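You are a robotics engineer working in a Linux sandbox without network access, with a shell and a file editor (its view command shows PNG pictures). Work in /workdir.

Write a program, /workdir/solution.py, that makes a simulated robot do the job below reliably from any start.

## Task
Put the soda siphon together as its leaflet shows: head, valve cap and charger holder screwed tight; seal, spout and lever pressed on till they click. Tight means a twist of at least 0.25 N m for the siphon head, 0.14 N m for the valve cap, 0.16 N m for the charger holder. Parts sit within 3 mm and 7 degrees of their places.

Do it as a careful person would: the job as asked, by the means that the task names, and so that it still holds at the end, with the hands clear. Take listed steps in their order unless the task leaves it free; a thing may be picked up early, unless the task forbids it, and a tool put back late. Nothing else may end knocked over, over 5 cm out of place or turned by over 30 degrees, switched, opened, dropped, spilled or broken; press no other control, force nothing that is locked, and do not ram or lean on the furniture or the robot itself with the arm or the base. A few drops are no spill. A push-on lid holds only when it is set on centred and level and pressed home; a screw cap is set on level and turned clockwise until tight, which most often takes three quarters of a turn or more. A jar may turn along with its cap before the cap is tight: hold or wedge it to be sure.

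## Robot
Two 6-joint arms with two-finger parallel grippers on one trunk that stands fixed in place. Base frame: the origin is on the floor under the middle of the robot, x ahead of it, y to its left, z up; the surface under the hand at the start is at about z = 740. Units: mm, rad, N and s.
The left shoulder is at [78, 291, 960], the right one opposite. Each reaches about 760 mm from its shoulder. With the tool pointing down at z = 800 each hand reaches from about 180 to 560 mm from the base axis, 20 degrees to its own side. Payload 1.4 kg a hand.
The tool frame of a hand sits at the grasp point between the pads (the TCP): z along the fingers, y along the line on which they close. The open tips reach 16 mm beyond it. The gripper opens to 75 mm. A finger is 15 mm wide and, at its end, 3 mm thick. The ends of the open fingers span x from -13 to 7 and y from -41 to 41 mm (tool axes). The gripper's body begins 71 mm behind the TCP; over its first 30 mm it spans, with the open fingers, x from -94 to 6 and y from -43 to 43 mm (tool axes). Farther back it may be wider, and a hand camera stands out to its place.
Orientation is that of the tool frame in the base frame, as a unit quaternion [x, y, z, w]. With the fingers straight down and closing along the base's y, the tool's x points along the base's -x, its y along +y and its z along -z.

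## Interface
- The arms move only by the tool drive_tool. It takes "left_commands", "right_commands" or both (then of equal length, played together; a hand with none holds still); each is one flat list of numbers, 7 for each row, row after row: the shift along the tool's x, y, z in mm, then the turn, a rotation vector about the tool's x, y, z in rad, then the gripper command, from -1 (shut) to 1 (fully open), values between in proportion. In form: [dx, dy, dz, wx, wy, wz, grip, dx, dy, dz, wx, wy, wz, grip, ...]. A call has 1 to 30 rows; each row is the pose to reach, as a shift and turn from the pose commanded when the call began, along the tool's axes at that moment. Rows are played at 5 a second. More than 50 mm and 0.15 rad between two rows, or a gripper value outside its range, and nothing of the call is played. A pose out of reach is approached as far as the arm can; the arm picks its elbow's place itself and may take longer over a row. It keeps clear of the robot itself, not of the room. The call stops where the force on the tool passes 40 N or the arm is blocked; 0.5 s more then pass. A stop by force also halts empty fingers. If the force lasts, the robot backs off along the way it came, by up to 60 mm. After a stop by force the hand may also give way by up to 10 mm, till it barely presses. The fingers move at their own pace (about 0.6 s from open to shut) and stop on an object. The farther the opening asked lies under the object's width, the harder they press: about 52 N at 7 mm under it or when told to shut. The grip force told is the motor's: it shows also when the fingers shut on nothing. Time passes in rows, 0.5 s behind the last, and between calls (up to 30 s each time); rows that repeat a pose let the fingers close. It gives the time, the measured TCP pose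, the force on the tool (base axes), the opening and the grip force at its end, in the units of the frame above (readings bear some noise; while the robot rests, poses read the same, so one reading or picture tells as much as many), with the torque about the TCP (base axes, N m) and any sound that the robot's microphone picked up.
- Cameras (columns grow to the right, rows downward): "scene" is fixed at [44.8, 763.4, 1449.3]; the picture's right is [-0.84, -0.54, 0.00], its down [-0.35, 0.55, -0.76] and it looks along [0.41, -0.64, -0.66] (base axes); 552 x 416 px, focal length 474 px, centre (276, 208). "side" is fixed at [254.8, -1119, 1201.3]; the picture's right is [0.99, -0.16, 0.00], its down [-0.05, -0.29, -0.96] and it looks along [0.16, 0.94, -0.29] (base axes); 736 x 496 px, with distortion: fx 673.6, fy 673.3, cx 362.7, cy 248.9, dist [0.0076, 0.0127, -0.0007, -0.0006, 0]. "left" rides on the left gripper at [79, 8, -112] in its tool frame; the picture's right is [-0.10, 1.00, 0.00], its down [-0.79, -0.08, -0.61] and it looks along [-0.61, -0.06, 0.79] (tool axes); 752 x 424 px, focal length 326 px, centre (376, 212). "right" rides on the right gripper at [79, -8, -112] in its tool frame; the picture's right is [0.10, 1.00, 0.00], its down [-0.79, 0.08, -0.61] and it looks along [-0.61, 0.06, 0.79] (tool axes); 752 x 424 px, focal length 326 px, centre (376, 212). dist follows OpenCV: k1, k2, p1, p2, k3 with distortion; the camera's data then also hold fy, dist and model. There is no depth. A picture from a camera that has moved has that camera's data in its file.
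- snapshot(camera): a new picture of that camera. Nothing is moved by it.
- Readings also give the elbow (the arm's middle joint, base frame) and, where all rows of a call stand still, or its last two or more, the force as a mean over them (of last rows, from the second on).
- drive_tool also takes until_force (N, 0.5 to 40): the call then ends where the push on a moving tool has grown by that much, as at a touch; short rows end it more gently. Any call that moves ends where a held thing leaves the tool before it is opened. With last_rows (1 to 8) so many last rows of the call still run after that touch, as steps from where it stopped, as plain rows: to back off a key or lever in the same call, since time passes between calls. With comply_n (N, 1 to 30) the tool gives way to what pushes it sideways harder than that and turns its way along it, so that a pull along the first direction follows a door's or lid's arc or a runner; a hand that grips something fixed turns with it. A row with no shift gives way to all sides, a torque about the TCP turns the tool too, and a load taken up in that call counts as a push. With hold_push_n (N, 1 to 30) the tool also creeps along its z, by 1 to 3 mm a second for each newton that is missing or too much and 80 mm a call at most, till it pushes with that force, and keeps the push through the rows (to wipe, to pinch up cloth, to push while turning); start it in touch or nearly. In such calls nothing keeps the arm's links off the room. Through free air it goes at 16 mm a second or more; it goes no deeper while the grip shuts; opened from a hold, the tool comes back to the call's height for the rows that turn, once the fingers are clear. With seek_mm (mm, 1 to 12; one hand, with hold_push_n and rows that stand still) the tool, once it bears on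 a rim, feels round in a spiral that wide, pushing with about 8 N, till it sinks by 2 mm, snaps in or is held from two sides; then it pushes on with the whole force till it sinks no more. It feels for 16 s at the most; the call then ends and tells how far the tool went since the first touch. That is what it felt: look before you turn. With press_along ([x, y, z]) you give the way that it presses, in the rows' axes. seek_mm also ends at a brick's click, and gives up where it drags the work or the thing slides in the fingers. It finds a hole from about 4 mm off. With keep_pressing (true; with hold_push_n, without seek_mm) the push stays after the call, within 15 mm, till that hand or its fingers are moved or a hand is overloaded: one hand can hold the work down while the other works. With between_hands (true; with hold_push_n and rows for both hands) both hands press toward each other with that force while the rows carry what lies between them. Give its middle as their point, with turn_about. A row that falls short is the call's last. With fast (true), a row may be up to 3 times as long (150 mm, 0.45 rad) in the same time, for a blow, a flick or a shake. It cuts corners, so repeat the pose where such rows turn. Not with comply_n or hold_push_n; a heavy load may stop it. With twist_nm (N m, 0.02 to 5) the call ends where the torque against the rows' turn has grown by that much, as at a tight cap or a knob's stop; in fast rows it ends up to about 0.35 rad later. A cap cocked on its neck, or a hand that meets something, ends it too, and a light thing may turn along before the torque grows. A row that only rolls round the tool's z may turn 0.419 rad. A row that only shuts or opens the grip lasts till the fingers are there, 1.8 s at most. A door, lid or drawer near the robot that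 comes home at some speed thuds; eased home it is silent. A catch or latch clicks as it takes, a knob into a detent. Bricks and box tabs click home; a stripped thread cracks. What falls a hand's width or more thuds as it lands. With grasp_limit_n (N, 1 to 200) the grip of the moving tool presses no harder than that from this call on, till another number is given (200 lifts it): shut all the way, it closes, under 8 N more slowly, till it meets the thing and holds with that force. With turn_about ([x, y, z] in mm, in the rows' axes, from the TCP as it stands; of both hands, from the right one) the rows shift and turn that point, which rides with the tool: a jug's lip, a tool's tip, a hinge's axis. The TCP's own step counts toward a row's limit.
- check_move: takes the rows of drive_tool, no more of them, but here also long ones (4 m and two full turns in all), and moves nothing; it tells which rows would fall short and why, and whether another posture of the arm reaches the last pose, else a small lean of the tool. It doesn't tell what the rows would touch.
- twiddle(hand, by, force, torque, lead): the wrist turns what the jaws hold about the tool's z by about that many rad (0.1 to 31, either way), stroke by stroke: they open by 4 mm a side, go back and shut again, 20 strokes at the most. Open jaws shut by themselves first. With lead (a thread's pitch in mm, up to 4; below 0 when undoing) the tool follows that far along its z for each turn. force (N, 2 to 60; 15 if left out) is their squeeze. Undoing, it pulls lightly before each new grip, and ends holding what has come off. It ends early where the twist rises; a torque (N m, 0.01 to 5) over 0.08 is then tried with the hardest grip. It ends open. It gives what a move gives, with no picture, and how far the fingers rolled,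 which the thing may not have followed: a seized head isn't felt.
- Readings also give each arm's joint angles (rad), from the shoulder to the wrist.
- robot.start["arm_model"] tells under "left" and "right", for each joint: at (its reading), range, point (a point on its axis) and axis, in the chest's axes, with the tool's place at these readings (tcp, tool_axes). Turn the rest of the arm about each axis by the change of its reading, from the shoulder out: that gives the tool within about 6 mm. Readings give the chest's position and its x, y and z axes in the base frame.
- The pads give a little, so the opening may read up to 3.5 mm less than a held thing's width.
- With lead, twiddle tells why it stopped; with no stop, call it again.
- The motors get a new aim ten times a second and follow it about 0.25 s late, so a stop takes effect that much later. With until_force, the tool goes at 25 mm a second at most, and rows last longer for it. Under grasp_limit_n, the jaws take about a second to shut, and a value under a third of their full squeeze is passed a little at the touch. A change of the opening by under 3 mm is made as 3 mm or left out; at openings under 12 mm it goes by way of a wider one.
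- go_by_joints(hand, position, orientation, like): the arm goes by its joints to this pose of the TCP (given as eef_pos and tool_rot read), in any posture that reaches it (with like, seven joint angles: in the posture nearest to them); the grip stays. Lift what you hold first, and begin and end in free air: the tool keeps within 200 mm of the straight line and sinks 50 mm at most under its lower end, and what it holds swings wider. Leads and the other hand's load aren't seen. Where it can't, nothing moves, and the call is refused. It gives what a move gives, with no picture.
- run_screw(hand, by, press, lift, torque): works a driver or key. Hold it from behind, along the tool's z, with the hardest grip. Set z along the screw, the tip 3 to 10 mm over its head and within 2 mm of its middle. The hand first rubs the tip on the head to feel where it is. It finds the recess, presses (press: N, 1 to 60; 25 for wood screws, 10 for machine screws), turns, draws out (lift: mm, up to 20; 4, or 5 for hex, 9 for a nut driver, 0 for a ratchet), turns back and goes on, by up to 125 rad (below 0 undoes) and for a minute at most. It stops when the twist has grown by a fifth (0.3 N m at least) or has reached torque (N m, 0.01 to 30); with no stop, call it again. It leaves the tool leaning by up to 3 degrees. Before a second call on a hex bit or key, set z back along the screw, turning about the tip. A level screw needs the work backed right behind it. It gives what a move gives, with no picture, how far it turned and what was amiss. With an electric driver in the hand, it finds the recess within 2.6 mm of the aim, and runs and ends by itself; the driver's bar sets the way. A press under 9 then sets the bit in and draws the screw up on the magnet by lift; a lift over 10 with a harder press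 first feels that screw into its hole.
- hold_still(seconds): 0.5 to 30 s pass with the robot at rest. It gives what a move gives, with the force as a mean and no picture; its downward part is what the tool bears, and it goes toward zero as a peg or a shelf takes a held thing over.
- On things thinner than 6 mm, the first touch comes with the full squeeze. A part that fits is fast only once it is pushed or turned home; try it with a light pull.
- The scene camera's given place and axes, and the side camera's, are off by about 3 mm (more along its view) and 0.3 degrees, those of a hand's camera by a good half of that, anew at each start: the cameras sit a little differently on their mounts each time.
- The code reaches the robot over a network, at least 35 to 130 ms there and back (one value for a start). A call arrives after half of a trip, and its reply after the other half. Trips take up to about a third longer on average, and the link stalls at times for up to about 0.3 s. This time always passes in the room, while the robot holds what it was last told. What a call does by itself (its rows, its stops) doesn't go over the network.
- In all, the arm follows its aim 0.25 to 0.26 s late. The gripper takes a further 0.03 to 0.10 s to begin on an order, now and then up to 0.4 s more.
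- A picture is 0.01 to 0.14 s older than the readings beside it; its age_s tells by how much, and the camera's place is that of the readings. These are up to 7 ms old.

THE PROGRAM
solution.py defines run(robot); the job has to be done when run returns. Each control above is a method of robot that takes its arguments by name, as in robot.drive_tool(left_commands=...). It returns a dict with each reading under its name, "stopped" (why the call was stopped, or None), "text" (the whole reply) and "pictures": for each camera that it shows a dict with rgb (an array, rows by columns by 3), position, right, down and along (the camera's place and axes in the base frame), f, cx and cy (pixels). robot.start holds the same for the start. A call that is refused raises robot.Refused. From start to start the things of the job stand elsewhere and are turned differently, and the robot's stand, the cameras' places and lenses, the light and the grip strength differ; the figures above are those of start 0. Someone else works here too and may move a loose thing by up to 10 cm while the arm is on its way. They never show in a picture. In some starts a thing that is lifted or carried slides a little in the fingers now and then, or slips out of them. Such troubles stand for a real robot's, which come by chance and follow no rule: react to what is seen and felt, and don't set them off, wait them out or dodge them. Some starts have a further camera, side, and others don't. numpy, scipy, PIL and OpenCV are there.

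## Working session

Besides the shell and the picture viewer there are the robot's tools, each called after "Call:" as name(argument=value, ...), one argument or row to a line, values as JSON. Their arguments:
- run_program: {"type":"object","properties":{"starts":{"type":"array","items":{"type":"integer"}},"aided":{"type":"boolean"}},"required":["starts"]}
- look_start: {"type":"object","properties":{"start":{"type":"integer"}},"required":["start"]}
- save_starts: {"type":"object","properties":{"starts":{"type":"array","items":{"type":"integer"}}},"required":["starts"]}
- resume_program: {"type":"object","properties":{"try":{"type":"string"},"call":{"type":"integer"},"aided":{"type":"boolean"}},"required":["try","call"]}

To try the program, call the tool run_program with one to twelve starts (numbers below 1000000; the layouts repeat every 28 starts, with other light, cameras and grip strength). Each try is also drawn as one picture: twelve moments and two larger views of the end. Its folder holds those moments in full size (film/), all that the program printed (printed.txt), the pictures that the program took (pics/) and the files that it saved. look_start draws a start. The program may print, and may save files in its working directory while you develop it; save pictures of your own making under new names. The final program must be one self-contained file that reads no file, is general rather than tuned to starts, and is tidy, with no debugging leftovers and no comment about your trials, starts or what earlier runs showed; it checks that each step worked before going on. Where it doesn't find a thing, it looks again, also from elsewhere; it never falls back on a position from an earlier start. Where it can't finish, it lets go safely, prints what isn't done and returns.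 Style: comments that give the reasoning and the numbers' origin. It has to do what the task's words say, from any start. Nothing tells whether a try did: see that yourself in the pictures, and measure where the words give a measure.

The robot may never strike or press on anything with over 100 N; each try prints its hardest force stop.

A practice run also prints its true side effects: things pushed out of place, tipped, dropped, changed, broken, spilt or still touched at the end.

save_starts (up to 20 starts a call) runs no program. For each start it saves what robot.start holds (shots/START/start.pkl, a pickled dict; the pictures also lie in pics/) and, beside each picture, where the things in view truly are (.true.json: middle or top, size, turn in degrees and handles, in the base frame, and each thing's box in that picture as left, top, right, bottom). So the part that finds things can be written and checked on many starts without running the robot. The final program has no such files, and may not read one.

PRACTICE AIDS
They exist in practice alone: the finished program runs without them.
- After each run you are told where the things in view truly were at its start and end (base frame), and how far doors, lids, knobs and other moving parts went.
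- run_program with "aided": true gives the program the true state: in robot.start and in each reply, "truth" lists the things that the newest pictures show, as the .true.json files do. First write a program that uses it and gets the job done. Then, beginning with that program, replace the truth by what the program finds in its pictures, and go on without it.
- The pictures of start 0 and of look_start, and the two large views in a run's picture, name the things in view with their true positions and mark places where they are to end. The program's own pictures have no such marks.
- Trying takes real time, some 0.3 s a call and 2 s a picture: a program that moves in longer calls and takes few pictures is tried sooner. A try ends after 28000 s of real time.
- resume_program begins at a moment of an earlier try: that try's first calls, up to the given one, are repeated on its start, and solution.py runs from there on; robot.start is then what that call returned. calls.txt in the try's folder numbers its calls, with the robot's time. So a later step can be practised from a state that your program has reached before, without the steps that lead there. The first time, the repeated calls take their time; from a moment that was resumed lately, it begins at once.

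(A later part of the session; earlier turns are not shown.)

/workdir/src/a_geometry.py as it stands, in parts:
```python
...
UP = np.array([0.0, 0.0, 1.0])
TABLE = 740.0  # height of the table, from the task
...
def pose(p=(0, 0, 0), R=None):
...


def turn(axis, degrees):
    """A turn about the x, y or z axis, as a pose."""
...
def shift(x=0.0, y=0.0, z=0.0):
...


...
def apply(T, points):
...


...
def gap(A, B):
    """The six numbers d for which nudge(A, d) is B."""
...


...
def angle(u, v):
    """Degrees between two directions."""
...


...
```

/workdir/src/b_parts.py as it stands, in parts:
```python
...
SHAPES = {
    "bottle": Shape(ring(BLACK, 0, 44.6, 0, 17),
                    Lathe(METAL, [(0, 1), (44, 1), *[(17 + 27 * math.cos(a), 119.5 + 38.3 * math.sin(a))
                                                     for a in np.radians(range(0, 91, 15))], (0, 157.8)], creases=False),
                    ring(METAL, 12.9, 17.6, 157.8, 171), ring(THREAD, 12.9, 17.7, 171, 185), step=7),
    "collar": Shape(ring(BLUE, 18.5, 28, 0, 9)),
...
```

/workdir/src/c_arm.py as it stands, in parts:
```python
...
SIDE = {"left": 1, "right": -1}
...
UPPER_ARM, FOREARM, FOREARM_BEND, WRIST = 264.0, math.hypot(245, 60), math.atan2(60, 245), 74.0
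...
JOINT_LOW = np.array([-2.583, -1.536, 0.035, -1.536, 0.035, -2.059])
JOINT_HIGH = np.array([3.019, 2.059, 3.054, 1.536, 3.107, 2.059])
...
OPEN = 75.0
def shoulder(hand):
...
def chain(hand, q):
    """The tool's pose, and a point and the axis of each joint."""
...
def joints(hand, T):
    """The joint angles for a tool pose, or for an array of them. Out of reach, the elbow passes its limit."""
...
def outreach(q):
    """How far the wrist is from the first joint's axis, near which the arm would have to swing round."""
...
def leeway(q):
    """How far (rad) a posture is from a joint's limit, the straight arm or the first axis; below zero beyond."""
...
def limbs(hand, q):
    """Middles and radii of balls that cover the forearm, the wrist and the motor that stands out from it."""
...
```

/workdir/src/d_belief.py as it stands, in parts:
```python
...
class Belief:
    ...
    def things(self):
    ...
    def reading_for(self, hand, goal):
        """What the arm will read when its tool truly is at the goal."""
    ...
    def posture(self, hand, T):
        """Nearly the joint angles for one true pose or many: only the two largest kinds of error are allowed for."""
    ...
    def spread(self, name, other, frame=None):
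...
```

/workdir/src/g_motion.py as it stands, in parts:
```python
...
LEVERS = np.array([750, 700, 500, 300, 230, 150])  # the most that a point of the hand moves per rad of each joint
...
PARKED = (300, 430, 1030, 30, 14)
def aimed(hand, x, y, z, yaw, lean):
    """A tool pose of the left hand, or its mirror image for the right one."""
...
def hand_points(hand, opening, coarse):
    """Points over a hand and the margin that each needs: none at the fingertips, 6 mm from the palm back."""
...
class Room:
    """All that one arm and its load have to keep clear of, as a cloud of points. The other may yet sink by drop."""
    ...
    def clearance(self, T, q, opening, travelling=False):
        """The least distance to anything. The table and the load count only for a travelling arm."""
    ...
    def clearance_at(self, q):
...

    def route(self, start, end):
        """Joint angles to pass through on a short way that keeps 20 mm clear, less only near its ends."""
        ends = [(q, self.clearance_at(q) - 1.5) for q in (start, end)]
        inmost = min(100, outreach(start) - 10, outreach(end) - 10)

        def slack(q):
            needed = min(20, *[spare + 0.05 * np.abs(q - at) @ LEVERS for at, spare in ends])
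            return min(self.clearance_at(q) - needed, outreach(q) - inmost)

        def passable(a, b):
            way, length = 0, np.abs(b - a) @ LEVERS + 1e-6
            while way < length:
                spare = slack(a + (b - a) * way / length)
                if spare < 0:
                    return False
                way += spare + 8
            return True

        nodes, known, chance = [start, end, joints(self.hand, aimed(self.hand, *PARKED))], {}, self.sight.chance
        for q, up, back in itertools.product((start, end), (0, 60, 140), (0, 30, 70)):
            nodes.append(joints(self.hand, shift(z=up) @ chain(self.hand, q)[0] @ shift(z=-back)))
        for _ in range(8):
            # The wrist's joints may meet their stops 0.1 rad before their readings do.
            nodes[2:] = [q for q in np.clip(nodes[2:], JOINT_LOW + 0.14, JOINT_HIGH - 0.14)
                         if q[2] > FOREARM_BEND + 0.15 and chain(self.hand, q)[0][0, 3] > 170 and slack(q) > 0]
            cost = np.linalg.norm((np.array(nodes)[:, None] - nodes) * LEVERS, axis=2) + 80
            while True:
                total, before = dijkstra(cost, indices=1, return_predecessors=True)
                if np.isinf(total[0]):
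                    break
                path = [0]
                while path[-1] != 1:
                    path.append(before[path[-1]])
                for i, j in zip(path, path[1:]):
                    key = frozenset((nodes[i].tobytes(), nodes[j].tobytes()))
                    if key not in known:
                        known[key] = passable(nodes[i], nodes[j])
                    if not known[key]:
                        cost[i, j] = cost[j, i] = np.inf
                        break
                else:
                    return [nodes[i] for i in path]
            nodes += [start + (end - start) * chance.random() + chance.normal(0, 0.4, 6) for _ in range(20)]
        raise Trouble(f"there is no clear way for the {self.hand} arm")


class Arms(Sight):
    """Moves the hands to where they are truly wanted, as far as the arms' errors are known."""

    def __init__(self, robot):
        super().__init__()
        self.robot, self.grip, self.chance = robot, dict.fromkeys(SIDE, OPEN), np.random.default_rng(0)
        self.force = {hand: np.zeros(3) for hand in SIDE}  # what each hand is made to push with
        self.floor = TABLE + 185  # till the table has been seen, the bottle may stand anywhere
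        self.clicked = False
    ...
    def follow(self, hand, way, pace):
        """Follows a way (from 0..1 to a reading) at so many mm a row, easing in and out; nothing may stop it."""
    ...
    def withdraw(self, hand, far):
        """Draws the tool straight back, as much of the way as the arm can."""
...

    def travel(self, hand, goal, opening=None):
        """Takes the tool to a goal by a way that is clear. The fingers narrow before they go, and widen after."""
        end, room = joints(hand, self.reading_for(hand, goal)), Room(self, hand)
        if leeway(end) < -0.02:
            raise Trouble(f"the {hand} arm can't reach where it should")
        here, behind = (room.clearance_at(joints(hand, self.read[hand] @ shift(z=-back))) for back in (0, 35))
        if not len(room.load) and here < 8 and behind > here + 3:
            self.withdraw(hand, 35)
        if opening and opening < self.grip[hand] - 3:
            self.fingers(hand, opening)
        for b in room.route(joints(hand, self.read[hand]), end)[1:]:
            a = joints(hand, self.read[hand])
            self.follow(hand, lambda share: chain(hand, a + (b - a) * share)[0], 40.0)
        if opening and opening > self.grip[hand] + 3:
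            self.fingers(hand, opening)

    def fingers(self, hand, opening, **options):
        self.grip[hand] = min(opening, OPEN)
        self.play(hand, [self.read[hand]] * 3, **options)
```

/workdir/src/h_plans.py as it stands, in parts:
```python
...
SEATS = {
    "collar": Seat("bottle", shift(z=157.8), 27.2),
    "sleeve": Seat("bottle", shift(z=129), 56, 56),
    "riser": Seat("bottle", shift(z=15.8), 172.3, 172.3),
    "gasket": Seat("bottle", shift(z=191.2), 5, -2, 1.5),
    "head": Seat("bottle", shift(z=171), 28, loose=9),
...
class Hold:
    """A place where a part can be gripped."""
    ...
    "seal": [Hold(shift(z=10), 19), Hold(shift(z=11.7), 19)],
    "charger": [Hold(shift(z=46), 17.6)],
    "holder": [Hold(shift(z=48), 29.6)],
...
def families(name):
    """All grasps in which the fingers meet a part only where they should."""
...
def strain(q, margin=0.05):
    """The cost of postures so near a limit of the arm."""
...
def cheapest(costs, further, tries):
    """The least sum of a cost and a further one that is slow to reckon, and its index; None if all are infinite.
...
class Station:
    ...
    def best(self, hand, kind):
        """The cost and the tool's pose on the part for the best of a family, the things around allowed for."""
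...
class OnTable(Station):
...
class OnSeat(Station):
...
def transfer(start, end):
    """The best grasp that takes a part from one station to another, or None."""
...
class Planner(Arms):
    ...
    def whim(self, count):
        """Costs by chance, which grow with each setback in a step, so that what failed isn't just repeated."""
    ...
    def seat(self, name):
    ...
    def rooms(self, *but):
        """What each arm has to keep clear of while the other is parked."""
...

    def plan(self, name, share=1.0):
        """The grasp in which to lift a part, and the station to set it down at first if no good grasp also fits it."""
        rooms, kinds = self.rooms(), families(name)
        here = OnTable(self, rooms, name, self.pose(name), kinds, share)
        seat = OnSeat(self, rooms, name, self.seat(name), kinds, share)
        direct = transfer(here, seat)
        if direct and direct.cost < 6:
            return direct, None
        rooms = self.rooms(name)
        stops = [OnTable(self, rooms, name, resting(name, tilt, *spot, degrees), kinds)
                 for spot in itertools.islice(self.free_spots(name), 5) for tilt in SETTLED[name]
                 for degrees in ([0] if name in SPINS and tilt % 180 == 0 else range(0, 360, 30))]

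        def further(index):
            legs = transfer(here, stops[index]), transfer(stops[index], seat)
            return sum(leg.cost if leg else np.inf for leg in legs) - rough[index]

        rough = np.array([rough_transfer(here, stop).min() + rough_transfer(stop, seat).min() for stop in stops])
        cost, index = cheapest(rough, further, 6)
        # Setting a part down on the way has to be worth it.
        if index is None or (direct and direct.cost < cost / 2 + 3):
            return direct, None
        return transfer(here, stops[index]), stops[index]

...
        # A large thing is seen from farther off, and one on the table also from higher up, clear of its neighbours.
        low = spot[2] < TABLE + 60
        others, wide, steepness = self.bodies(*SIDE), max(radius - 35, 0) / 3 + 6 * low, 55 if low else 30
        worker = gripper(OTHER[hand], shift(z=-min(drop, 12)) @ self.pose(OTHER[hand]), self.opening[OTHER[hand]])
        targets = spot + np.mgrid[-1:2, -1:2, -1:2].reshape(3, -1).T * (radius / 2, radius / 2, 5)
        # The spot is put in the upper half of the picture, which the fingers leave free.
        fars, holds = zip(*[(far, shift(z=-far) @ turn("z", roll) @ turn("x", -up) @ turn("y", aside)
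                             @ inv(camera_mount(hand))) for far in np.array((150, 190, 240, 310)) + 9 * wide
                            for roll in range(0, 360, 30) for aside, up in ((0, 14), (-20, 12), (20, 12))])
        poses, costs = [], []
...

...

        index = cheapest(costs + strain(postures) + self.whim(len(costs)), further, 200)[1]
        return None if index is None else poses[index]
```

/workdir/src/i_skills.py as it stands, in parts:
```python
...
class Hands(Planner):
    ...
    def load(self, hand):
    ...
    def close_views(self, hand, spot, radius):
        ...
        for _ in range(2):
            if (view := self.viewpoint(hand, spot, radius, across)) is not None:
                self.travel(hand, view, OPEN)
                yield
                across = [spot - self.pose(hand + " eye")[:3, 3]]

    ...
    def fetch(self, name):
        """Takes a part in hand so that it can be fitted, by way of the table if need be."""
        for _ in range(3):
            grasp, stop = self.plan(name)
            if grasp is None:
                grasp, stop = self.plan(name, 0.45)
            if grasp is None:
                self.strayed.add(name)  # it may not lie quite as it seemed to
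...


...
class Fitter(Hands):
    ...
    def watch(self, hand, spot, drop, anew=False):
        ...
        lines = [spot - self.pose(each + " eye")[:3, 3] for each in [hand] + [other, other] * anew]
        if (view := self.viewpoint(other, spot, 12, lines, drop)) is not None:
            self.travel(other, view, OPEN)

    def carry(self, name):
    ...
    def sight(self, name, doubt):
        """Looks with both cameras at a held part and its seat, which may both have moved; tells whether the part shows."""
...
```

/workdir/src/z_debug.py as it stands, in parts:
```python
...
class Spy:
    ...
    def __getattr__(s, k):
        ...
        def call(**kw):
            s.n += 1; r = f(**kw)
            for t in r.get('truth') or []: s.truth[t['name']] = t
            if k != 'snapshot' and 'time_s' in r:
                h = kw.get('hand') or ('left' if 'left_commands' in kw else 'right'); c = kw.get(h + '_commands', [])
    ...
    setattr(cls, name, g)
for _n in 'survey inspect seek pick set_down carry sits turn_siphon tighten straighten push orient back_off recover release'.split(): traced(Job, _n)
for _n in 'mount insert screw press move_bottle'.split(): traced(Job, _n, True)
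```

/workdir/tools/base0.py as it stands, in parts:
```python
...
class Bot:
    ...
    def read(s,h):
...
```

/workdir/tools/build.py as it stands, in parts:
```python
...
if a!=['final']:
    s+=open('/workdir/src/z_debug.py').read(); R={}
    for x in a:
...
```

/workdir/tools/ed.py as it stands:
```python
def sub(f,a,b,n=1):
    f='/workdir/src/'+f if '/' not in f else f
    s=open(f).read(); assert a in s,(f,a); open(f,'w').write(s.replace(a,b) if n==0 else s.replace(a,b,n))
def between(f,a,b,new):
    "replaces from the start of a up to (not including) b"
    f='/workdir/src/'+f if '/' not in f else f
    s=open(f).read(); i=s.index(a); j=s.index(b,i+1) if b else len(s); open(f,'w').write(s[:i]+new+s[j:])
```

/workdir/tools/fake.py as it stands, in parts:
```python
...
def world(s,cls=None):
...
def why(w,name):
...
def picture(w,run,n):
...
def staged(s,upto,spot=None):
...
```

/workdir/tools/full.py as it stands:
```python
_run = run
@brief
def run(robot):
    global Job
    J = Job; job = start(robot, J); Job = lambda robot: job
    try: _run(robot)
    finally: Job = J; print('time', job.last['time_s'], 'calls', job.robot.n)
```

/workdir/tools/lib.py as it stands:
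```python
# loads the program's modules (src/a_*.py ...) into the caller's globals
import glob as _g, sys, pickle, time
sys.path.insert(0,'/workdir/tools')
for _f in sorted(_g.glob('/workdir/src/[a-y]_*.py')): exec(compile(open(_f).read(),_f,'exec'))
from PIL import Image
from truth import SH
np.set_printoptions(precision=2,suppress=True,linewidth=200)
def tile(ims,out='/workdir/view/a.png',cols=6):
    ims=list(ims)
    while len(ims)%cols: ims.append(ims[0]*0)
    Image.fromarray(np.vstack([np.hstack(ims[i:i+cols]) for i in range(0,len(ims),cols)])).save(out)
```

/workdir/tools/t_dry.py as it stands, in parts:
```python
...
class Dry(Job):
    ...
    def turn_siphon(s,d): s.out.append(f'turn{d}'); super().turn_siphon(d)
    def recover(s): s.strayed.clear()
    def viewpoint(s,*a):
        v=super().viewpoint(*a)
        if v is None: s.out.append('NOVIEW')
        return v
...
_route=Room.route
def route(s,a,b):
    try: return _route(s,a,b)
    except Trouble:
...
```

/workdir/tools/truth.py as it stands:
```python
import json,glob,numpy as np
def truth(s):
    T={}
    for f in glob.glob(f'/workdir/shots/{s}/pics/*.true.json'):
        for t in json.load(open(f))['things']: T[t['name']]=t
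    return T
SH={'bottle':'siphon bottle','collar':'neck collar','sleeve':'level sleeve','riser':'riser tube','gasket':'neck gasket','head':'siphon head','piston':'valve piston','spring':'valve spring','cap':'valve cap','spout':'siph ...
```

```bash
cd /workdir && export OPENBLAS_NUM_THREADS=1; cat > /tmp/e6.py <<'E'
exec(open('/workdir/tools/ed.py').read())
between('g_motion.py','    def route(','class Arms','''    def route(self, start, end):
        """Joint angles to pass through on a short way that keeps 20 mm clear; less near its ends, or if need be."""
        ends = [(q, self.clearance_at(q) - 1.5) for q in (start, end)]
        inmost = min(100, outreach(start) - 10, outreach(end) - 10)

        def slack(q):
            needed = min(margin, *[spare + margin / 400 * np.abs(q - at) @ LEVERS for at, spare in ends])
            return min(self.clearance_at(q) - needed, outreach(q) - inmost)

        def passable(a, b):
            way, length = 0, np.abs(b - a) @ LEVERS + 1e-6
            while way < length:
                spare = slack(a + (b - a) * way / length)
                if spare < 0:
                    return False
                way += spare + 8
            return True

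        nodes, fresh, chance = [start, end], [joints(self.hand, aimed(self.hand, *PARKED))], self.sight.chance
        for q, up, back in itertools.product((start, end), (0, 60, 140), (0, 30, 70)):
            fresh.append(joints(self.hand, shift(z=up) @ chain(self.hand, q)[0] @ shift(z=-back)))
        known = {}
        for margin in (20, 20, 20, 20, 13, 13, 13, 13):
            # The wrist's joints may meet their stops 0.1 rad before their readings do.
            nodes += [q for q in np.clip(fresh, JOINT_LOW + 0.14, JOINT_HIGH - 0.14)
                      if q[2] > FOREARM_BEND + 0.15 and chain(self.hand, q)[0][0, 3] > 170 and slack(q) > 0]
            cost = np.linalg.norm((np.array(nodes)[:, None] - nodes) * LEVERS, axis=2) + 80
            while True:
                total, before = dijkstra(cost, indices=1, return_predecessors=True)
                if np.isinf(total[0]):
                    break
                path = [0]
                while path[-1] != 1:
                    path.append(before[path[-1]])
                # The first and the last leg are the likeliest to be barred.
                legs = list(zip(path, path[1:]))
                for i, j in [legs[0], legs[-1][::-1], *legs[1:-1]]:
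                    key = (min(i, j), max(i, j), margin)
                    if key not in known:
                        known[key] = passable(nodes[i], nodes[j])
                    if not known[key]:
                        cost[i, j] = cost[j, i] = np.inf
                        break
                else:
                    return [nodes[i] for i in path]
            fresh = [start + (end - start) * share + chance.normal(0, 0.2 if share in (0, 1) else 0.4, 6)
                     for share in (*[0, 1] * 10, *chance.random(15))]
        raise NoWay(f"there is no clear way for the {self.hand} arm")


''')
sub('g_motion.py','''BALL = ''','''class NoWay(Trouble):
    """An arm can't get to where it should, and hasn't set out."""


BALL = ''')
between('g_motion.py','    def travel(','    def fingers(','''    def travel(self, hand, goal, opening=None):
        """Takes the tool to a goal by a way that is clear, and sets the fingers at whichever end there is room."""
        end, room = joints(hand, self.reading_for(hand, goal)), Room(self, hand)
        if leeway(end) < -0.02:
            raise NoWay(f"the {hand} arm can't reach where it should")
        here, behind = (room.clearance_at(joints(hand, self.read[hand] @ shift(z=-back))) for back in (0, 35))
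        if not len(room.load) and here < 8 and behind > here + 3:
            self.withdraw(hand, 35)
        if opening and opening != self.grip[hand] and room.clearance(self.pose(hand), self.q[hand], opening, True) > 8:
            self.fingers(hand, opening)
        for b in room.route(joints(hand, self.read[hand]), end)[1:]:
            a = joints(hand, self.read[hand])
            self.follow(hand, lambda share: chain(hand, a + (b - a) * share)[0], 40.0)
        if opening and opening != self.grip[hand]:
            self.fingers(hand, opening)

''')
sub('h_plans.py','''    def viewpoint(self, hand, spot, radius, across, drop=0):
        """A pose from which a hand's camera sees a spot well, at a wide angle to some other lines of sight."""''','''    def view(self, hand, spot, radius, across, drop=0):
        """Takes a hand's camera to see a spot well, at a wide angle to other lines of sight; tells whether it could."""''')
between('h_plans.py','        index = cheapest(costs + strain(postures) + self.whim',None,'''        costs += strain(postures, 0.1) + self.whim(len(costs))
        for _ in range(4):
            if (index := cheapest(costs, further, 200)[1]) is None:
                break
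            try:
                self.travel(hand, poses[index], OPEN)
                return True
            except NoWay:
                costs[np.abs(postures - postures[index]).max(axis=1) < 0.6] = np.inf
        return False
''')
sub('h_plans.py','        costs += strain(postures, 0.1) + self.whim(len(costs))','        costs = costs + strain(postures, 0.1) + self.whim(len(costs))')
sub('i_skills.py','''            if (view := self.viewpoint(hand, spot, radius, across)) is not None:
                self.travel(hand, view, OPEN)
                yield''','''            if self.view(hand, spot, radius, across):
                yield''')
sub('i_skills.py','''        if (view := self.viewpoint(other, spot, 12, lines, drop)) is not None:
            self.travel(other, view, OPEN)
''','''        self.view(other, spot, 12, lines, drop)
''')
sub('/workdir/tools/t_dry.py','''    def viewpoint(s,*a):
        v=super().viewpoint(*a)
        if v is None''','''    def view(s,*a):
        v=super().view(*a)
        if not v''')
E
python /tmp/e6.py; cat > /tmp/t3.py <<'E'
exec(open('/workdir/tools/fake.py').read())
for n in (0,2,3):
    d=pickle.load(open(f'/tmp/route{n}.pkl','rb'))[1]; w=world(0); w.__dict__.update(d); h,a,b=d['ab']
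    for k in range(3):
        t=time.time()
        try: print(n,len(Room(w,h).route(a,b)),round(time.time()-t,1))
        except Trouble as e: print(n,e,round(time.time()-t,1))
w=world(0); w.__dict__.update(pickle.load(open(f'/tmp/route3.pkl','rb'))[1])
w=staged(3,'lever',(300,-80))
for a in range(0,360,60):
  w.local['head']=SEATS['head'].T@turn('z',a); start=w.local['lever']; out=[]
  for k in range(3):
    g,stop=w.plan('lever'); out.append((g and (g.hand,round(g.cost,1)),stop and stop.T[:2,3].round()))
    if not stop: break
    leg=transfer(stop,OnSeat(w,w.rooms(),'lever',w.seat('lever'),families('lever'))); out.append(round(leg.cost,1)); w.local['lever']=stop.T
  print(a,out); w.local['lever']=start
E
python /tmp/t3.py
```

```text
0 4 24.1
0 4 22.8
0 3 17.1
2 there is no clear way for the left arm 135.6
2 there is no clear way for the left arm 121.2
2 5 22.9
3 5 17.3
3 3 12.7
3 3 10.6
0 [(('right', np.float64(6.3)), None)]
60 [(('right', np.float64(4.8)), array([461.,  42.])), np.float64(3.5), (('right', np.float64(4.3)), None)]
120 [(('right', np.float64(6.1)), None)]
180 [(None, None)]
240 [(('right', np.float64(1.6)), array([452., -91.])), np.float64(2.4), (('left', np.float64(3.3)), None)]
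300 [(('right', np.float64(0.9)), array([342.,  39.])), np.float64(1.8), (('left', np.float64(2.6)), None)]
```

```bash
cd /workdir && export OPENBLAS_NUM_THREADS=1; cat > /tmp/e7.py <<'E'
exec(open('/workdir/tools/ed.py').read())
sub('g_motion.py','''            way, length = 0, np.abs(b - a) @ LEVERS + 1e-6
''','''            if any(slack(a + (b - a) * share) < 0 for share in (0.15, 0.5, 0.85, 0.05, 0.3, 0.7)):
                return False
            way, length = 0, np.abs(b - a) @ LEVERS + 1e-6
''')
sub('g_motion.py','def route(self, start, end):','def route(self, start, end, margins):')
sub('g_motion.py','on a short way that keeps 20 mm clear; less near its ends, or if need be."""','on a short way that keeps clear, less only near its ends.\n\n        It is sought once for each of the margins, among ever more postures.\n        """')
sub('g_motion.py','for margin in (20, 20, 20, 20, 13, 13, 13, 13):','for margin in margins:')
sub('g_motion.py','def travel(self, hand, goal, opening=None):','def travel(self, hand, goal, opening=None, margins=(20, 20, 20, 13, 13, 13, 9, 9)):')
sub('g_motion.py','self.read[hand]), end)[1:]','self.read[hand]), end, margins)[1:]')
sub('h_plans.py','self.travel(hand, poses[index], OPEN)','self.travel(hand, poses[index], OPEN, (20, 20))')
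sub('/workdir/tools/t_dry.py','def route(s,a,b):\n    try: return _route(s,a,b)','def route(s,a,b,m):\n    try: return _route(s,a,b,m)')
sub('/workdir/tools/t_dry.py','    def recover(s)','''    def fetch(s,m):
        try: super().fetch(m)
        except Trouble as e:
            pickle.dump((0,{k:v for k,v in s.__dict__.items() if k not in('robot','last','chance','held')}),open(f'/tmp/fetch{n}{m}.pkl','wb')); raise
    def recover(s)''')
E
python /tmp/e7.py; sed -i 's/route(a,b)/route(a,b,(20,20,20,13,13,13,9,9))/; /^w=world(0); w.__dict__/,$d' /tmp/t3.py; (python /tmp/t3.py > /tmp/d2.txt 2>&1; timeout 400 python tools/t_dry.py 0 1 >> /tmp/d2.txt 2>&1 ) & timeout 570 python tools/t_dry.py 0 3 23 2>&1 | tail -30; wait; cat /tmp/d2.txt
```

```text
   route right ['carry', 'watch', 'view', 'view'] [-0.5  -0.04  1.65  1.29  1.58  0.03] [ 1.33 -0.04  2.46 -0.25  2.54 -1.85] clear 50.0 18.4 out 275.0 278.0 [ 300. -430. 1030.] [ 296.4   -14.51 1014.66]
Setback: the lever doesn't come to lie as it should.
3 bot l1.5/30>[300. -80.] | col l2.4/20 | sle l2.5/20 | ris l2.9/70 | gas l7.7/40 | hea l2.9/20 | pis l3.2/50 | spr r3.7/20 | cap r2.4/20 | spo l3.6/80 | spo l4.1/80 | sea r4.0/20 | cha l1.0/30 | hol r4.5/130 | hol l1.5/90 | lev r4.4/90 | lev l0.8/90 | lev l0.8/90 | turn90 | lev l2.6/90 cpu 123 robot 1632 calls 1052
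Setback: there is no way to take the charger.
Setback: there is no way to take the charger.
Setback: there is no way to take the charger.
23 bot l1.0/20>[390. 380.] | col l5.0/50 | col l2.2/10 | sle l2.8/40 | ris l2.9/60 | gas l3.0/10 | hea r3.5/40 | hea l2.7/20 | pis l3.2/50 | spr r0.8/0 | spr l3.7/20 | cap l2.8/40 | spo l6.0/40 | sea r1.3/30 | sea l4.0/20 | CHARGER FAILED | hol r1.7/90 | turn120 | lev r2.1/90 cpu 127 robot 1606 calls 1000
0 4 6.7
0 4 6.5
0 4 6.4
2 4 17.5
2 4 29.1
2 4 16.1
3 there is no clear way for the right arm 18.7
3 there is no clear way for the right arm 17.3
3 there is no clear way for the right arm 17.6
Setback: there is no way to take the collar.
Setback: there is no way to take the collar.
Setback: there is no way to take the collar.
   route left ['carry', 'watch', 'view', 'view'] [-0.5  -0.04  1.65  1.29  1.58  0.03] [ 1.32  0.19  1.91  0.71  2.29 -0.99] clear 50.0 19.2 out 275.0 335.0 [ 300.  430. 1030.] [279.62   0.32 973.15]
   route right ['press', 'watch', 'view', 'view'] [-0.5  -0.04  1.65  1.29  1.58  0.03] [ 1.25  0.34  1.76  0.89  2.34 -0.73] clear 50.0 19.2 out 275.0 361.0 [ 300. -430. 1030.] [297.02 -16.07 960.85]
1 bot r1.7/40>[350. -40.] | COLLAR FAILED | sle r2.5/20 | ris l3.4/70 | gas l3.2/20 | hea r2.7/20 | pis r2.6/20 | spr r4.0/40 | cap r2.4/20 | turn90 | spo r3.1/90 | spo l3.2/90 | sea r4.0/20 | cha r1.0/30 | hol r1.2/120 | hol r1.6/90 | lev r2.6/90 cpu 126 robot 1408 calls 937
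```

```bash
cd /workdir && export OPENBLAS_NUM_THREADS=1; cat > /tmp/t4.py <<'E'
exec(open('/workdir/tools/fake.py').read())
def ld(f):
    w=world(0); w.__dict__.update(pickle.load(open(f,'rb'))[1]); w.strayed=set(); return w
w=ld('/tmp/fetch3lever.pkl'); print(w.pose('lever')[:3,3]); g,stop=w.plan('lever'); print(g.cost,stop.T[:3,3])
seat=OnSeat(w,w.rooms(),'lever',w.seat('lever'),families('lever')); leg=transfer(stop,seat); print('leg',leg.cost,leg.hand,leg.hold.frame[:3,3])
w.local['lever']=stop.T; why(w,'lever'); g,s2=w.plan('lever'); print(g.cost,s2)
for f,m in (('/tmp/fetch1collar.pkl','collar'),('/tmp/fetch23charger.pkl','charger')):
    w=ld(f); T=w.pose(m); print(m,T[:3,3],T[:3,2],[ (o,round(np.linalg.norm(apply(w.pose(o),SHAPES[o].skin)[:,:2]-T[:2,3],axis=1).min())) for o in w.things() if o!=m and np.linalg.norm(apply(w.pose(o),SHAPES[o].skin)[:,:2]-T[:2,3],axis=1).min()<110],[round(math.dist(T[:2,3],shoulder(h)[:2])) for h in SIDE])
    k=families(m)
    for share in (1,.45,.2):
        here=OnTable(w,w.rooms(),m,T,k,share)
        print(share,[(h,i,round(angle(f.poses[0][:3,2],-UP)),round(here.rough[r,i],1),round(here.best(h,i)[0],1)) for r,h in enumerate(SIDE) for i,f in enumerate(k) if np.isfinite(here.rough[r,i])][:14])
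E
python /tmp/t4.py 2>&1 | sed 's/np.float64//g' | cut -c1-700
```

```text
[391.    13.63 750.3 ]
0.7906175731277896 [391.    13.63 750.3 ]
leg 5.851516339244993 right [ 0.  0. 20.]
lever 2930 families
left 1368 [ 0.  0. 20.] lean 70 c 0.0 low 3.0 rough 1.9 1.7 best inf inf
left 1369 [ 0.  0. 20.] lean 70 c 0.0 low 3.0 rough 1.3 0.4 best inf inf
left 1393 [ 0.  0. 20.] lean 70 c 0.6 low 3.0 rough 1.9 1.4 best inf inf
left 1394 [ 0.  0. 20.] lean 70 c 0.6 low 3.0 rough 1.3 0.5 best inf inf
left 1418 [ 0.  0. 20.] lean 70 c 1.1 low 3.0 rough 1.9 1.2 best inf inf
left 1419 [ 0.  0. 20.] lean 70 c 1.1 low 3.0 rough 1.3 0.7 best inf inf
left 1442 [ 0.  0. 20.] lean 60 c 0.0 low 3.0 rough 2.0 0.8 best inf inf
left 1465 [ 0.  0. 20.] lean 60 c 0.6 low 3.0 rough 2.0 0.7 best inf inf
left 1466 [ 0.  0. 20.] lean 60 c 0.6 low 3.0 rough 1.4 0.3 best inf inf
left 1488 [ 0.  0. 20.] lean 60 c 1.1 low 3.0 rough 2.0 0.6 best inf inf
left 1489 [ 0.  0. 20.] lean 60 c 1.1 low 3.0 rough 1.4 0.3 best inf inf
left 1509 [ 0.  0. 20.] lean 50 c 0.0 low 3.0 rough 2.2 0.7 best inf inf
left 1510 [ 0.  0. 20.] lean 50 c 0.0 low 3.0 rough 1.6 0.3 best inf inf
left 1529 [ 0.  0. 20.] lean 50 c 0.6 low 3.0 rough 2.2 0.6 best inf inf
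left 1530 [ 0.  0. 20.] lean 50 c 0.6 low 3.0 rough 1.6 0.3 best inf inf
left 1549 [ 0.  0. 20.] lean 50 c 1.1 low 3.0 rough 2.2 0.6 best inf inf
left 1550 [ 0.  0. 20.] lean 50 c 1.1 low 3.0 rough 1.6 0.4 best inf inf
left 1568 [ 0.  0. 20.] lean 40 c 0.0 low 3.0 rough 2.4 0.8 best inf inf
left 1569 [ 0.  0. 20.] lean 40 c 0.0 low 3.0 rough 1.8 0.4 best inf inf
left 1586 [ 0.  0. 20.] lean 40 c 0.6 low 3.0 rough 2.4 0.7 best inf inf
left 1587 [ 0.  0. 20.] lean 40 c 0.6 low 3.0 rough 1.8 0.5 best inf inf
left 1604 [ 0.  0. 20.] lean 40 c 1.1 low 3.0 rough 2.4 0.7 best inf inf
left 1605 [ 0.  0. 20.] lean 40 c 1.1 low 3.0 rough 1.8 0.5 best inf inf
left 1620 [ 0.  0. 20.] lean 30 c 0.0 low 3.0 rough 4.2 1.0 best inf inf
left 1621 [ 0.  0. 20.] lean 30 c 0.0 low 3.0 rough 2.3 0.8 best inf inf
left 1634 [ 0.  0. 20.] lean 30 c 0.6 low 3.0 rough 4.3 1.0 best inf inf
left 1635 [ 0.  0. 20.] lean 30 c 0.6 low 3.0 rough 2.3 0.9 best inf inf
left 1648 [ 0.  0. 20.] lean 30 c 1.1 low 3.0 rough 4.4 1.0 best inf 2.9
left 1649 [ 0.  0. 20.] lean 30 c 1.1 low 3.0 rough 2.3 1.0 best inf inf
left 2820 [62.   0.  40.6] lean 90 c 1.0 low 3.0 rough 0.5 1.8 best inf inf
left 2822 [62.   0.  40.6] lean 90 c 1.6 low 3.0 rough 0.5 1.9 best inf inf
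left 2824 [62.   0.  40.6] lean 90 c 2.1 low 3.0 rough 0.5 1.9 best inf inf
left 2857 [62.   0.  40.6] lean 90 c 1.6 low 3.0 rough 0.3 2.2 best 1.1 inf
left 2859 [62.   0.  40.6] lean 90 c 2.1 low 3.0 rough 0.3 2.3 best 1.1 inf
left 2863 [62.   0.  40.6] lean 90 c 1.6 low 3.0 rough 0.5 0.5 best inf inf
left 2865 [62.   0.  40.6] lean 90 c 2.1 low 3.0 rough 0.5 0.5 best inf inf
left 2869 [62.   0.  40.6] lean 90 c 1.6 low 3.0 rough 0.7 0.2 best inf inf
left 2871 [62.   0.  40.6] lean 90 c 2.1 low 3.0 rough 0.7 0.2 best inf inf
left 2873 [62.   0.  40.6] lean 90 c 1.0 low 3.0 rough 1.0 0.2 best inf inf
left 2875 [62.   0.  40.6] lean 90 c 1.6 low 3.0 rough 1.0 0.2 best inf inf
left 2877 [62.   0.  40.6] lean 90 c 2.1 low 3.0 rough 1.0 0.2 best inf inf
left 2879 [62.   0.  40.6] lean 90 c 1.0 low 3.0 rough 1.3 0.3 best inf inf
left 2881 [62.   0.  40.6] lean 90 c 1.6 low 3.0 rough 1.3 0.3 best inf inf
left 2883 [62.   0.  40.6] lean 90 c 2.1 low 3.0 rough 1.3 0.3 best inf inf
right 1809 [ 0.  0. 20.] lean 80 c 0.6 low 3.0 rough 1.8 1.1 best inf inf
right 1822 [ 0.  0. 20.] lean 80 c 1.1 low 3.0 rough 1.8 1.1 best inf inf
right 1823 [ 0.  0. 20.] lean 80 c 1.1 low 3.0 rough 1.2 0.3 best inf inf
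right 1838 [ 0.  0. 20.] lean 90 c 0.0 low 3.0 rough 1.1 0.8 best inf inf
right 1853 [ 0.  0. 20.] lean 90 c 0.6 low 3.0 rough 1.1 0.8 best inf inf
right 1854 [ 0.  0. 20.] lean 90 c 0.6 low 3.0 rough 0.6 2.0 best 2.6 inf
right 1870 [ 0.  0. 20.] lean 90 c 1.1 low 3.0 rough 1.1 0.8 best 2.4 inf
right 1871 [ 0.  0. 20.] lean 90 c 1.1 low 3.0 rough 0.6 2.1 best 2.2 4.2
0.7906175731277892 <__main__.OnTable object at 0x7f82efec2780>
collar [742.  85. 740.] [0. 0. 1.] [] [715, 783]
1 [('left', 178, 60, (1.9), inf), ('left', 179, 60, (1.7), inf), ('left', 180, 70, (1.7), inf), ('left', 181, 70, (1.4), inf), ('left', 182, 70, (1.4), inf)]
0.45 [('left', 77, 80, (1.9), inf), ('left', 178, 60, (1.8), inf), ('left', 179, 60, (1.4), inf), ('left', 180, 70, (1.7), inf), ('left', 181, 70, (1.4), inf), ('left', 182, 70, (1.5), inf), ('left', 183, 80, (1.9), inf), ('left', 184, 80, (1.8), inf), ('left', 185, 80, (2.1), inf)]
0.2 [('left', 77, 80, (2.1), inf), ('left', 177, 60, (1.7), inf), ('left', 178, 60, (1.6), inf), ('left', 179, 60, (1.5), inf), ('left', 180, 70, (1.4), inf), ('left', 181, 70, (1.5), inf), ('left', 182, 70, (1.6), inf), ('left', 183, 80, (1.8), inf), ('left', 184, 80, (2.0), inf), ('left', 185, 80, (1.8), inf)]
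charger [770. 176. 740.] [0. 0. 1.] [] [721, 855]
1 [('left', 69, 60, (1.9), inf), ('left', 70, 60, (2.0), inf), ('left', 71, 60, (1.9), inf), ('left', 72, 70, (1.5), inf), ('left', 73, 70, (1.8), inf), ('left', 74, 70, (1.6), inf)]
0.45 [('left', 69, 60, (2.4), inf), ('left', 70, 60, (2.1), inf), ('left', 71, 60, (1.9), inf), ('left', 72, 70, (1.7), inf), ('left', 73, 70, (1.4), inf), ('left', 74, 70, (1.4), inf), ('left', 75, 80, (2.0), inf), ('left', 76, 80, (2.0), inf), ('left', 77, 80, (1.7), inf)]
0.2 [('left', 69, 60, (2.2), inf), ('left', 70, 60, (1.8), inf), ('left', 71, 60, (1.9), inf), ('left', 72, 70, (1.6), inf), ('left', 73, 70, (1.4), inf), ('left', 74, 70, (1.5), inf), ('left', 75, 80, (1.7), inf), ('left', 76, 80, (1.9), inf), ('left', 77, 80, (1.9), inf)]
```

```bash
cd /workdir && export OPENBLAS_NUM_THREADS=1; cat > /tmp/e8.py <<'E'
exec(open('/workdir/tools/ed.py').read())
sub('h_plans.py','def plan(self, name, share=1.0):','def plan(self, name, share=1.0, good=6):')
sub('h_plans.py','if direct and direct.cost < 6:','if direct and direct.cost < good:')
sub('i_skills.py','''        for _ in range(3):
            grasp, stop = self.plan(name)
            if grasp is None:
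                grasp, stop = self.plan(name, 0.45)
''','''        for good in (6, 12, 99):
            grasp, stop = self.plan(name, 1, good)
            if grasp is None:
                grasp, stop = self.plan(name, 0.45, good)
''')
E
python /tmp/e8.py; cat > /tmp/t4.py <<'E'
exec(open('/workdir/tools/fake.py').read())
w=world(0); w.__dict__.update(pickle.load(open('/tmp/fetch23charger.pkl','rb'))[1]); w.strayed=set()
m='charger'; T=w.pose(m); k=families(m); here=OnTable(w,w.rooms(),m,T,k,.45)
for i in (69,72,75):
    for j in np.flatnonzero(np.isfinite(here.costs['left'][here.starts[i]:here.starts[i+1]])):
        G=T@k[i].poses[j]; q=w.posture('left',G); P=apply(G,hand_points('left',32,False)[0]); mid,rad=limbs('left',q)
        d={o:round(min(cKDTree(apply(w.pose(o),SHAPES[o].skin)).query(P)[0].min(),(cKDTree(apply(w.pose(o),SHAPES[o].skin)).query(mid)[0]-rad).min())) for o in w.things()}
        print(i,j,q,'hand low',round(P[:,2].min()-TABLE,1),'limb low',(mid[:,2]-rad-TABLE).min().round(1),{o:v for o,v in d.items() if v<12})
E
python /tmp/t4.py
```

```text
69 12 [ 0.15  1.45  0.54  0.11  1.44 -0.08] hand low 19.4 limb low 131.6 {'charger': 7, 'block': 2}
69 13 [0.18 1.43 0.57 0.1  1.62 0.03] hand low 19.4 limb low 131.6 {'charger': 7, 'block': 1}
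69 14 [0.22 1.49 0.44 0.18 1.81 0.14] hand low 19.4 limb low 131.6 {'charger': 7, 'block': 2}
72 10 [ 0.06  1.47  0.61 -0.1   1.02 -0.22] hand low -7.6 limb low 107.6 {'head': -8, 'charger': 7, 'block': 1}
72 11 [ 0.1   1.38  0.82 -0.26  1.22 -0.13] hand low -7.6 limb low 107.6 {'charger': 7, 'block': 1}
72 12 [ 0.14  1.34  0.91 -0.33  1.42 -0.05] hand low -7.6 limb low 107.6 {'charger': 7, 'block': 2}
72 13 [ 0.19  1.33  0.92 -0.34  1.63  0.02] hand low -7.6 limb low 107.6 {'charger': 7, 'block': 1}
72 14 [ 0.23  1.36  0.87 -0.29  1.84  0.1 ] hand low -7.6 limb low 107.6 {'charger': 7, 'block': 2}
72 15 [ 0.27  1.42  0.72 -0.18  2.04  0.18] hand low -7.6 limb low 107.6 {'charger': 7, 'block': 2}
75 9 [ 0.01  1.63  0.44 -0.25  0.77 -0.18] hand low -33.8 limb low 80.4 {'bottle': -4, 'collar': -9, 'sleeve': -4, 'riser': -2, 'gasket': -4, 'head': -28, 'piston': 9, 'cap': 4, 'seal': -1, 'charger': 7, 'block': 10}
75 10 [ 0.04  1.46  0.81 -0.49  0.98 -0.12] hand low -33.8 limb low 80.4 {'head': -13, 'cap': 9, 'charger': 7, 'block': 2}
75 11 [ 0.09  1.39  0.97 -0.61  1.19 -0.07] hand low -33.8 limb low 80.4 {'head': 6, 'charger': 7, 'block': 1}
75 12 [ 0.14  1.36  1.05 -0.66  1.41 -0.03] hand low -33.8 limb low 80.4 {'charger': 7, 'block': 2}
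75 13 [ 0.19  1.35  1.06 -0.67  1.64  0.01] hand low -33.8 limb low 80.4 {'charger': 7, 'block': 2}
75 14 [ 0.24  1.38  1.01 -0.63  1.86  0.05] hand low -33.8 limb low 80.4 {'charger': 7, 'block': 1}
75 15 [ 0.28  1.43  0.89 -0.55  2.07  0.1 ] hand low -33.8 limb low 80.4 {'charger': 7, 'block': 2}
75 16 [ 0.32  1.53  0.65 -0.38  2.28  0.15] hand low -33.8 limb low 80.4 {'charger': 7, 'block': 2}
```

```bash
cd /workdir && export OPENBLAS_NUM_THREADS=1; cat > /tmp/e9.py <<'E'
exec(open('/workdir/tools/ed.py').read())
sub('h_plans.py','"charger": [Hold(shift(z=46), 17.6)],','"charger": [Hold(shift(z=46), 17.6), Hold(shift(z=53), 17.6, cost=0.5)],')
sub('z_debug.py','''            s.n += 1; r = f(**kw)
''','''            s.n += 1; r = f(**kw)
            if r.get('time_s', 0) > 3900: raise SystemError('time cap')
''')
sub('z_debug.py',"'survey inspect seek pick","'watch survey inspect seek pick")
E
python /tmp/e9.py; (timeout 400 python tools/t_dry.py 0 23 > /tmp/d2.txt 2>&1 ) & timeout 570 python tools/t_dry.py 1 11 2>&1 | tail -30; wait; cat /tmp/d2.txt; python tools/build.py tools/full.py; python - <<'E'
exec(open('/workdir/tools/fake.py').read())
w=load('045_start2894/79_insert_collar'); w.presumed=set()
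ps=[picture(w,'045_start2894',n) for n in (80,81)]; w.snap=lambda h:ps[h!='left']
print(w.sight('collar',1.5), gap(w.seat('collar'),w.pose('collar')), np.sqrt(np.diag(w.spread('collar','bottle'))))
E
```

```text
11 bot l2.6/50>[440. 350.] | col l2.3/10 | sle l3.4/80 | ris l1.3/110 | ris l3.1/70 | gas l3.2/20 | hea r3.2/40 | hea l2.7/20 | pis l4.9/60 | spr r0.8/0 | spr l3.7/20 | cap r1.4/0 | cap l2.4/20 | spo l5.7/40 | turn150 | sea r1.3/30 | sea l3.9/20 | cha l1.0/30 | hol r1.7/110 | turn180 | lev r2.1/90 cpu 84 robot 1823 calls 1200
Setback: there is no way to take the charger.
Setback: there is no way to take the charger.
Setback: there is no way to take the charger.
23 bot l1.0/20>[390. 380.] | col l5.0/50 | col l2.2/10 | sle l2.8/40 | ris l2.9/60 | gas l3.0/10 | hea r3.5/40 | hea l2.7/20 | pis l3.2/50 | spr r0.8/0 | spr l3.7/20 | cap l2.8/40 | spo l6.0/40 | sea r1.3/30 | sea l4.0/20 | CHARGER FAILED | hol r1.7/90 | turn120 | lev r2.1/90 cpu 152 robot 1607 calls 1000
True [ 4.26  3.6  41.62  0.01 -0.01  0.19] [0.24 0.35 0.12 0.   0.   0.14]
```

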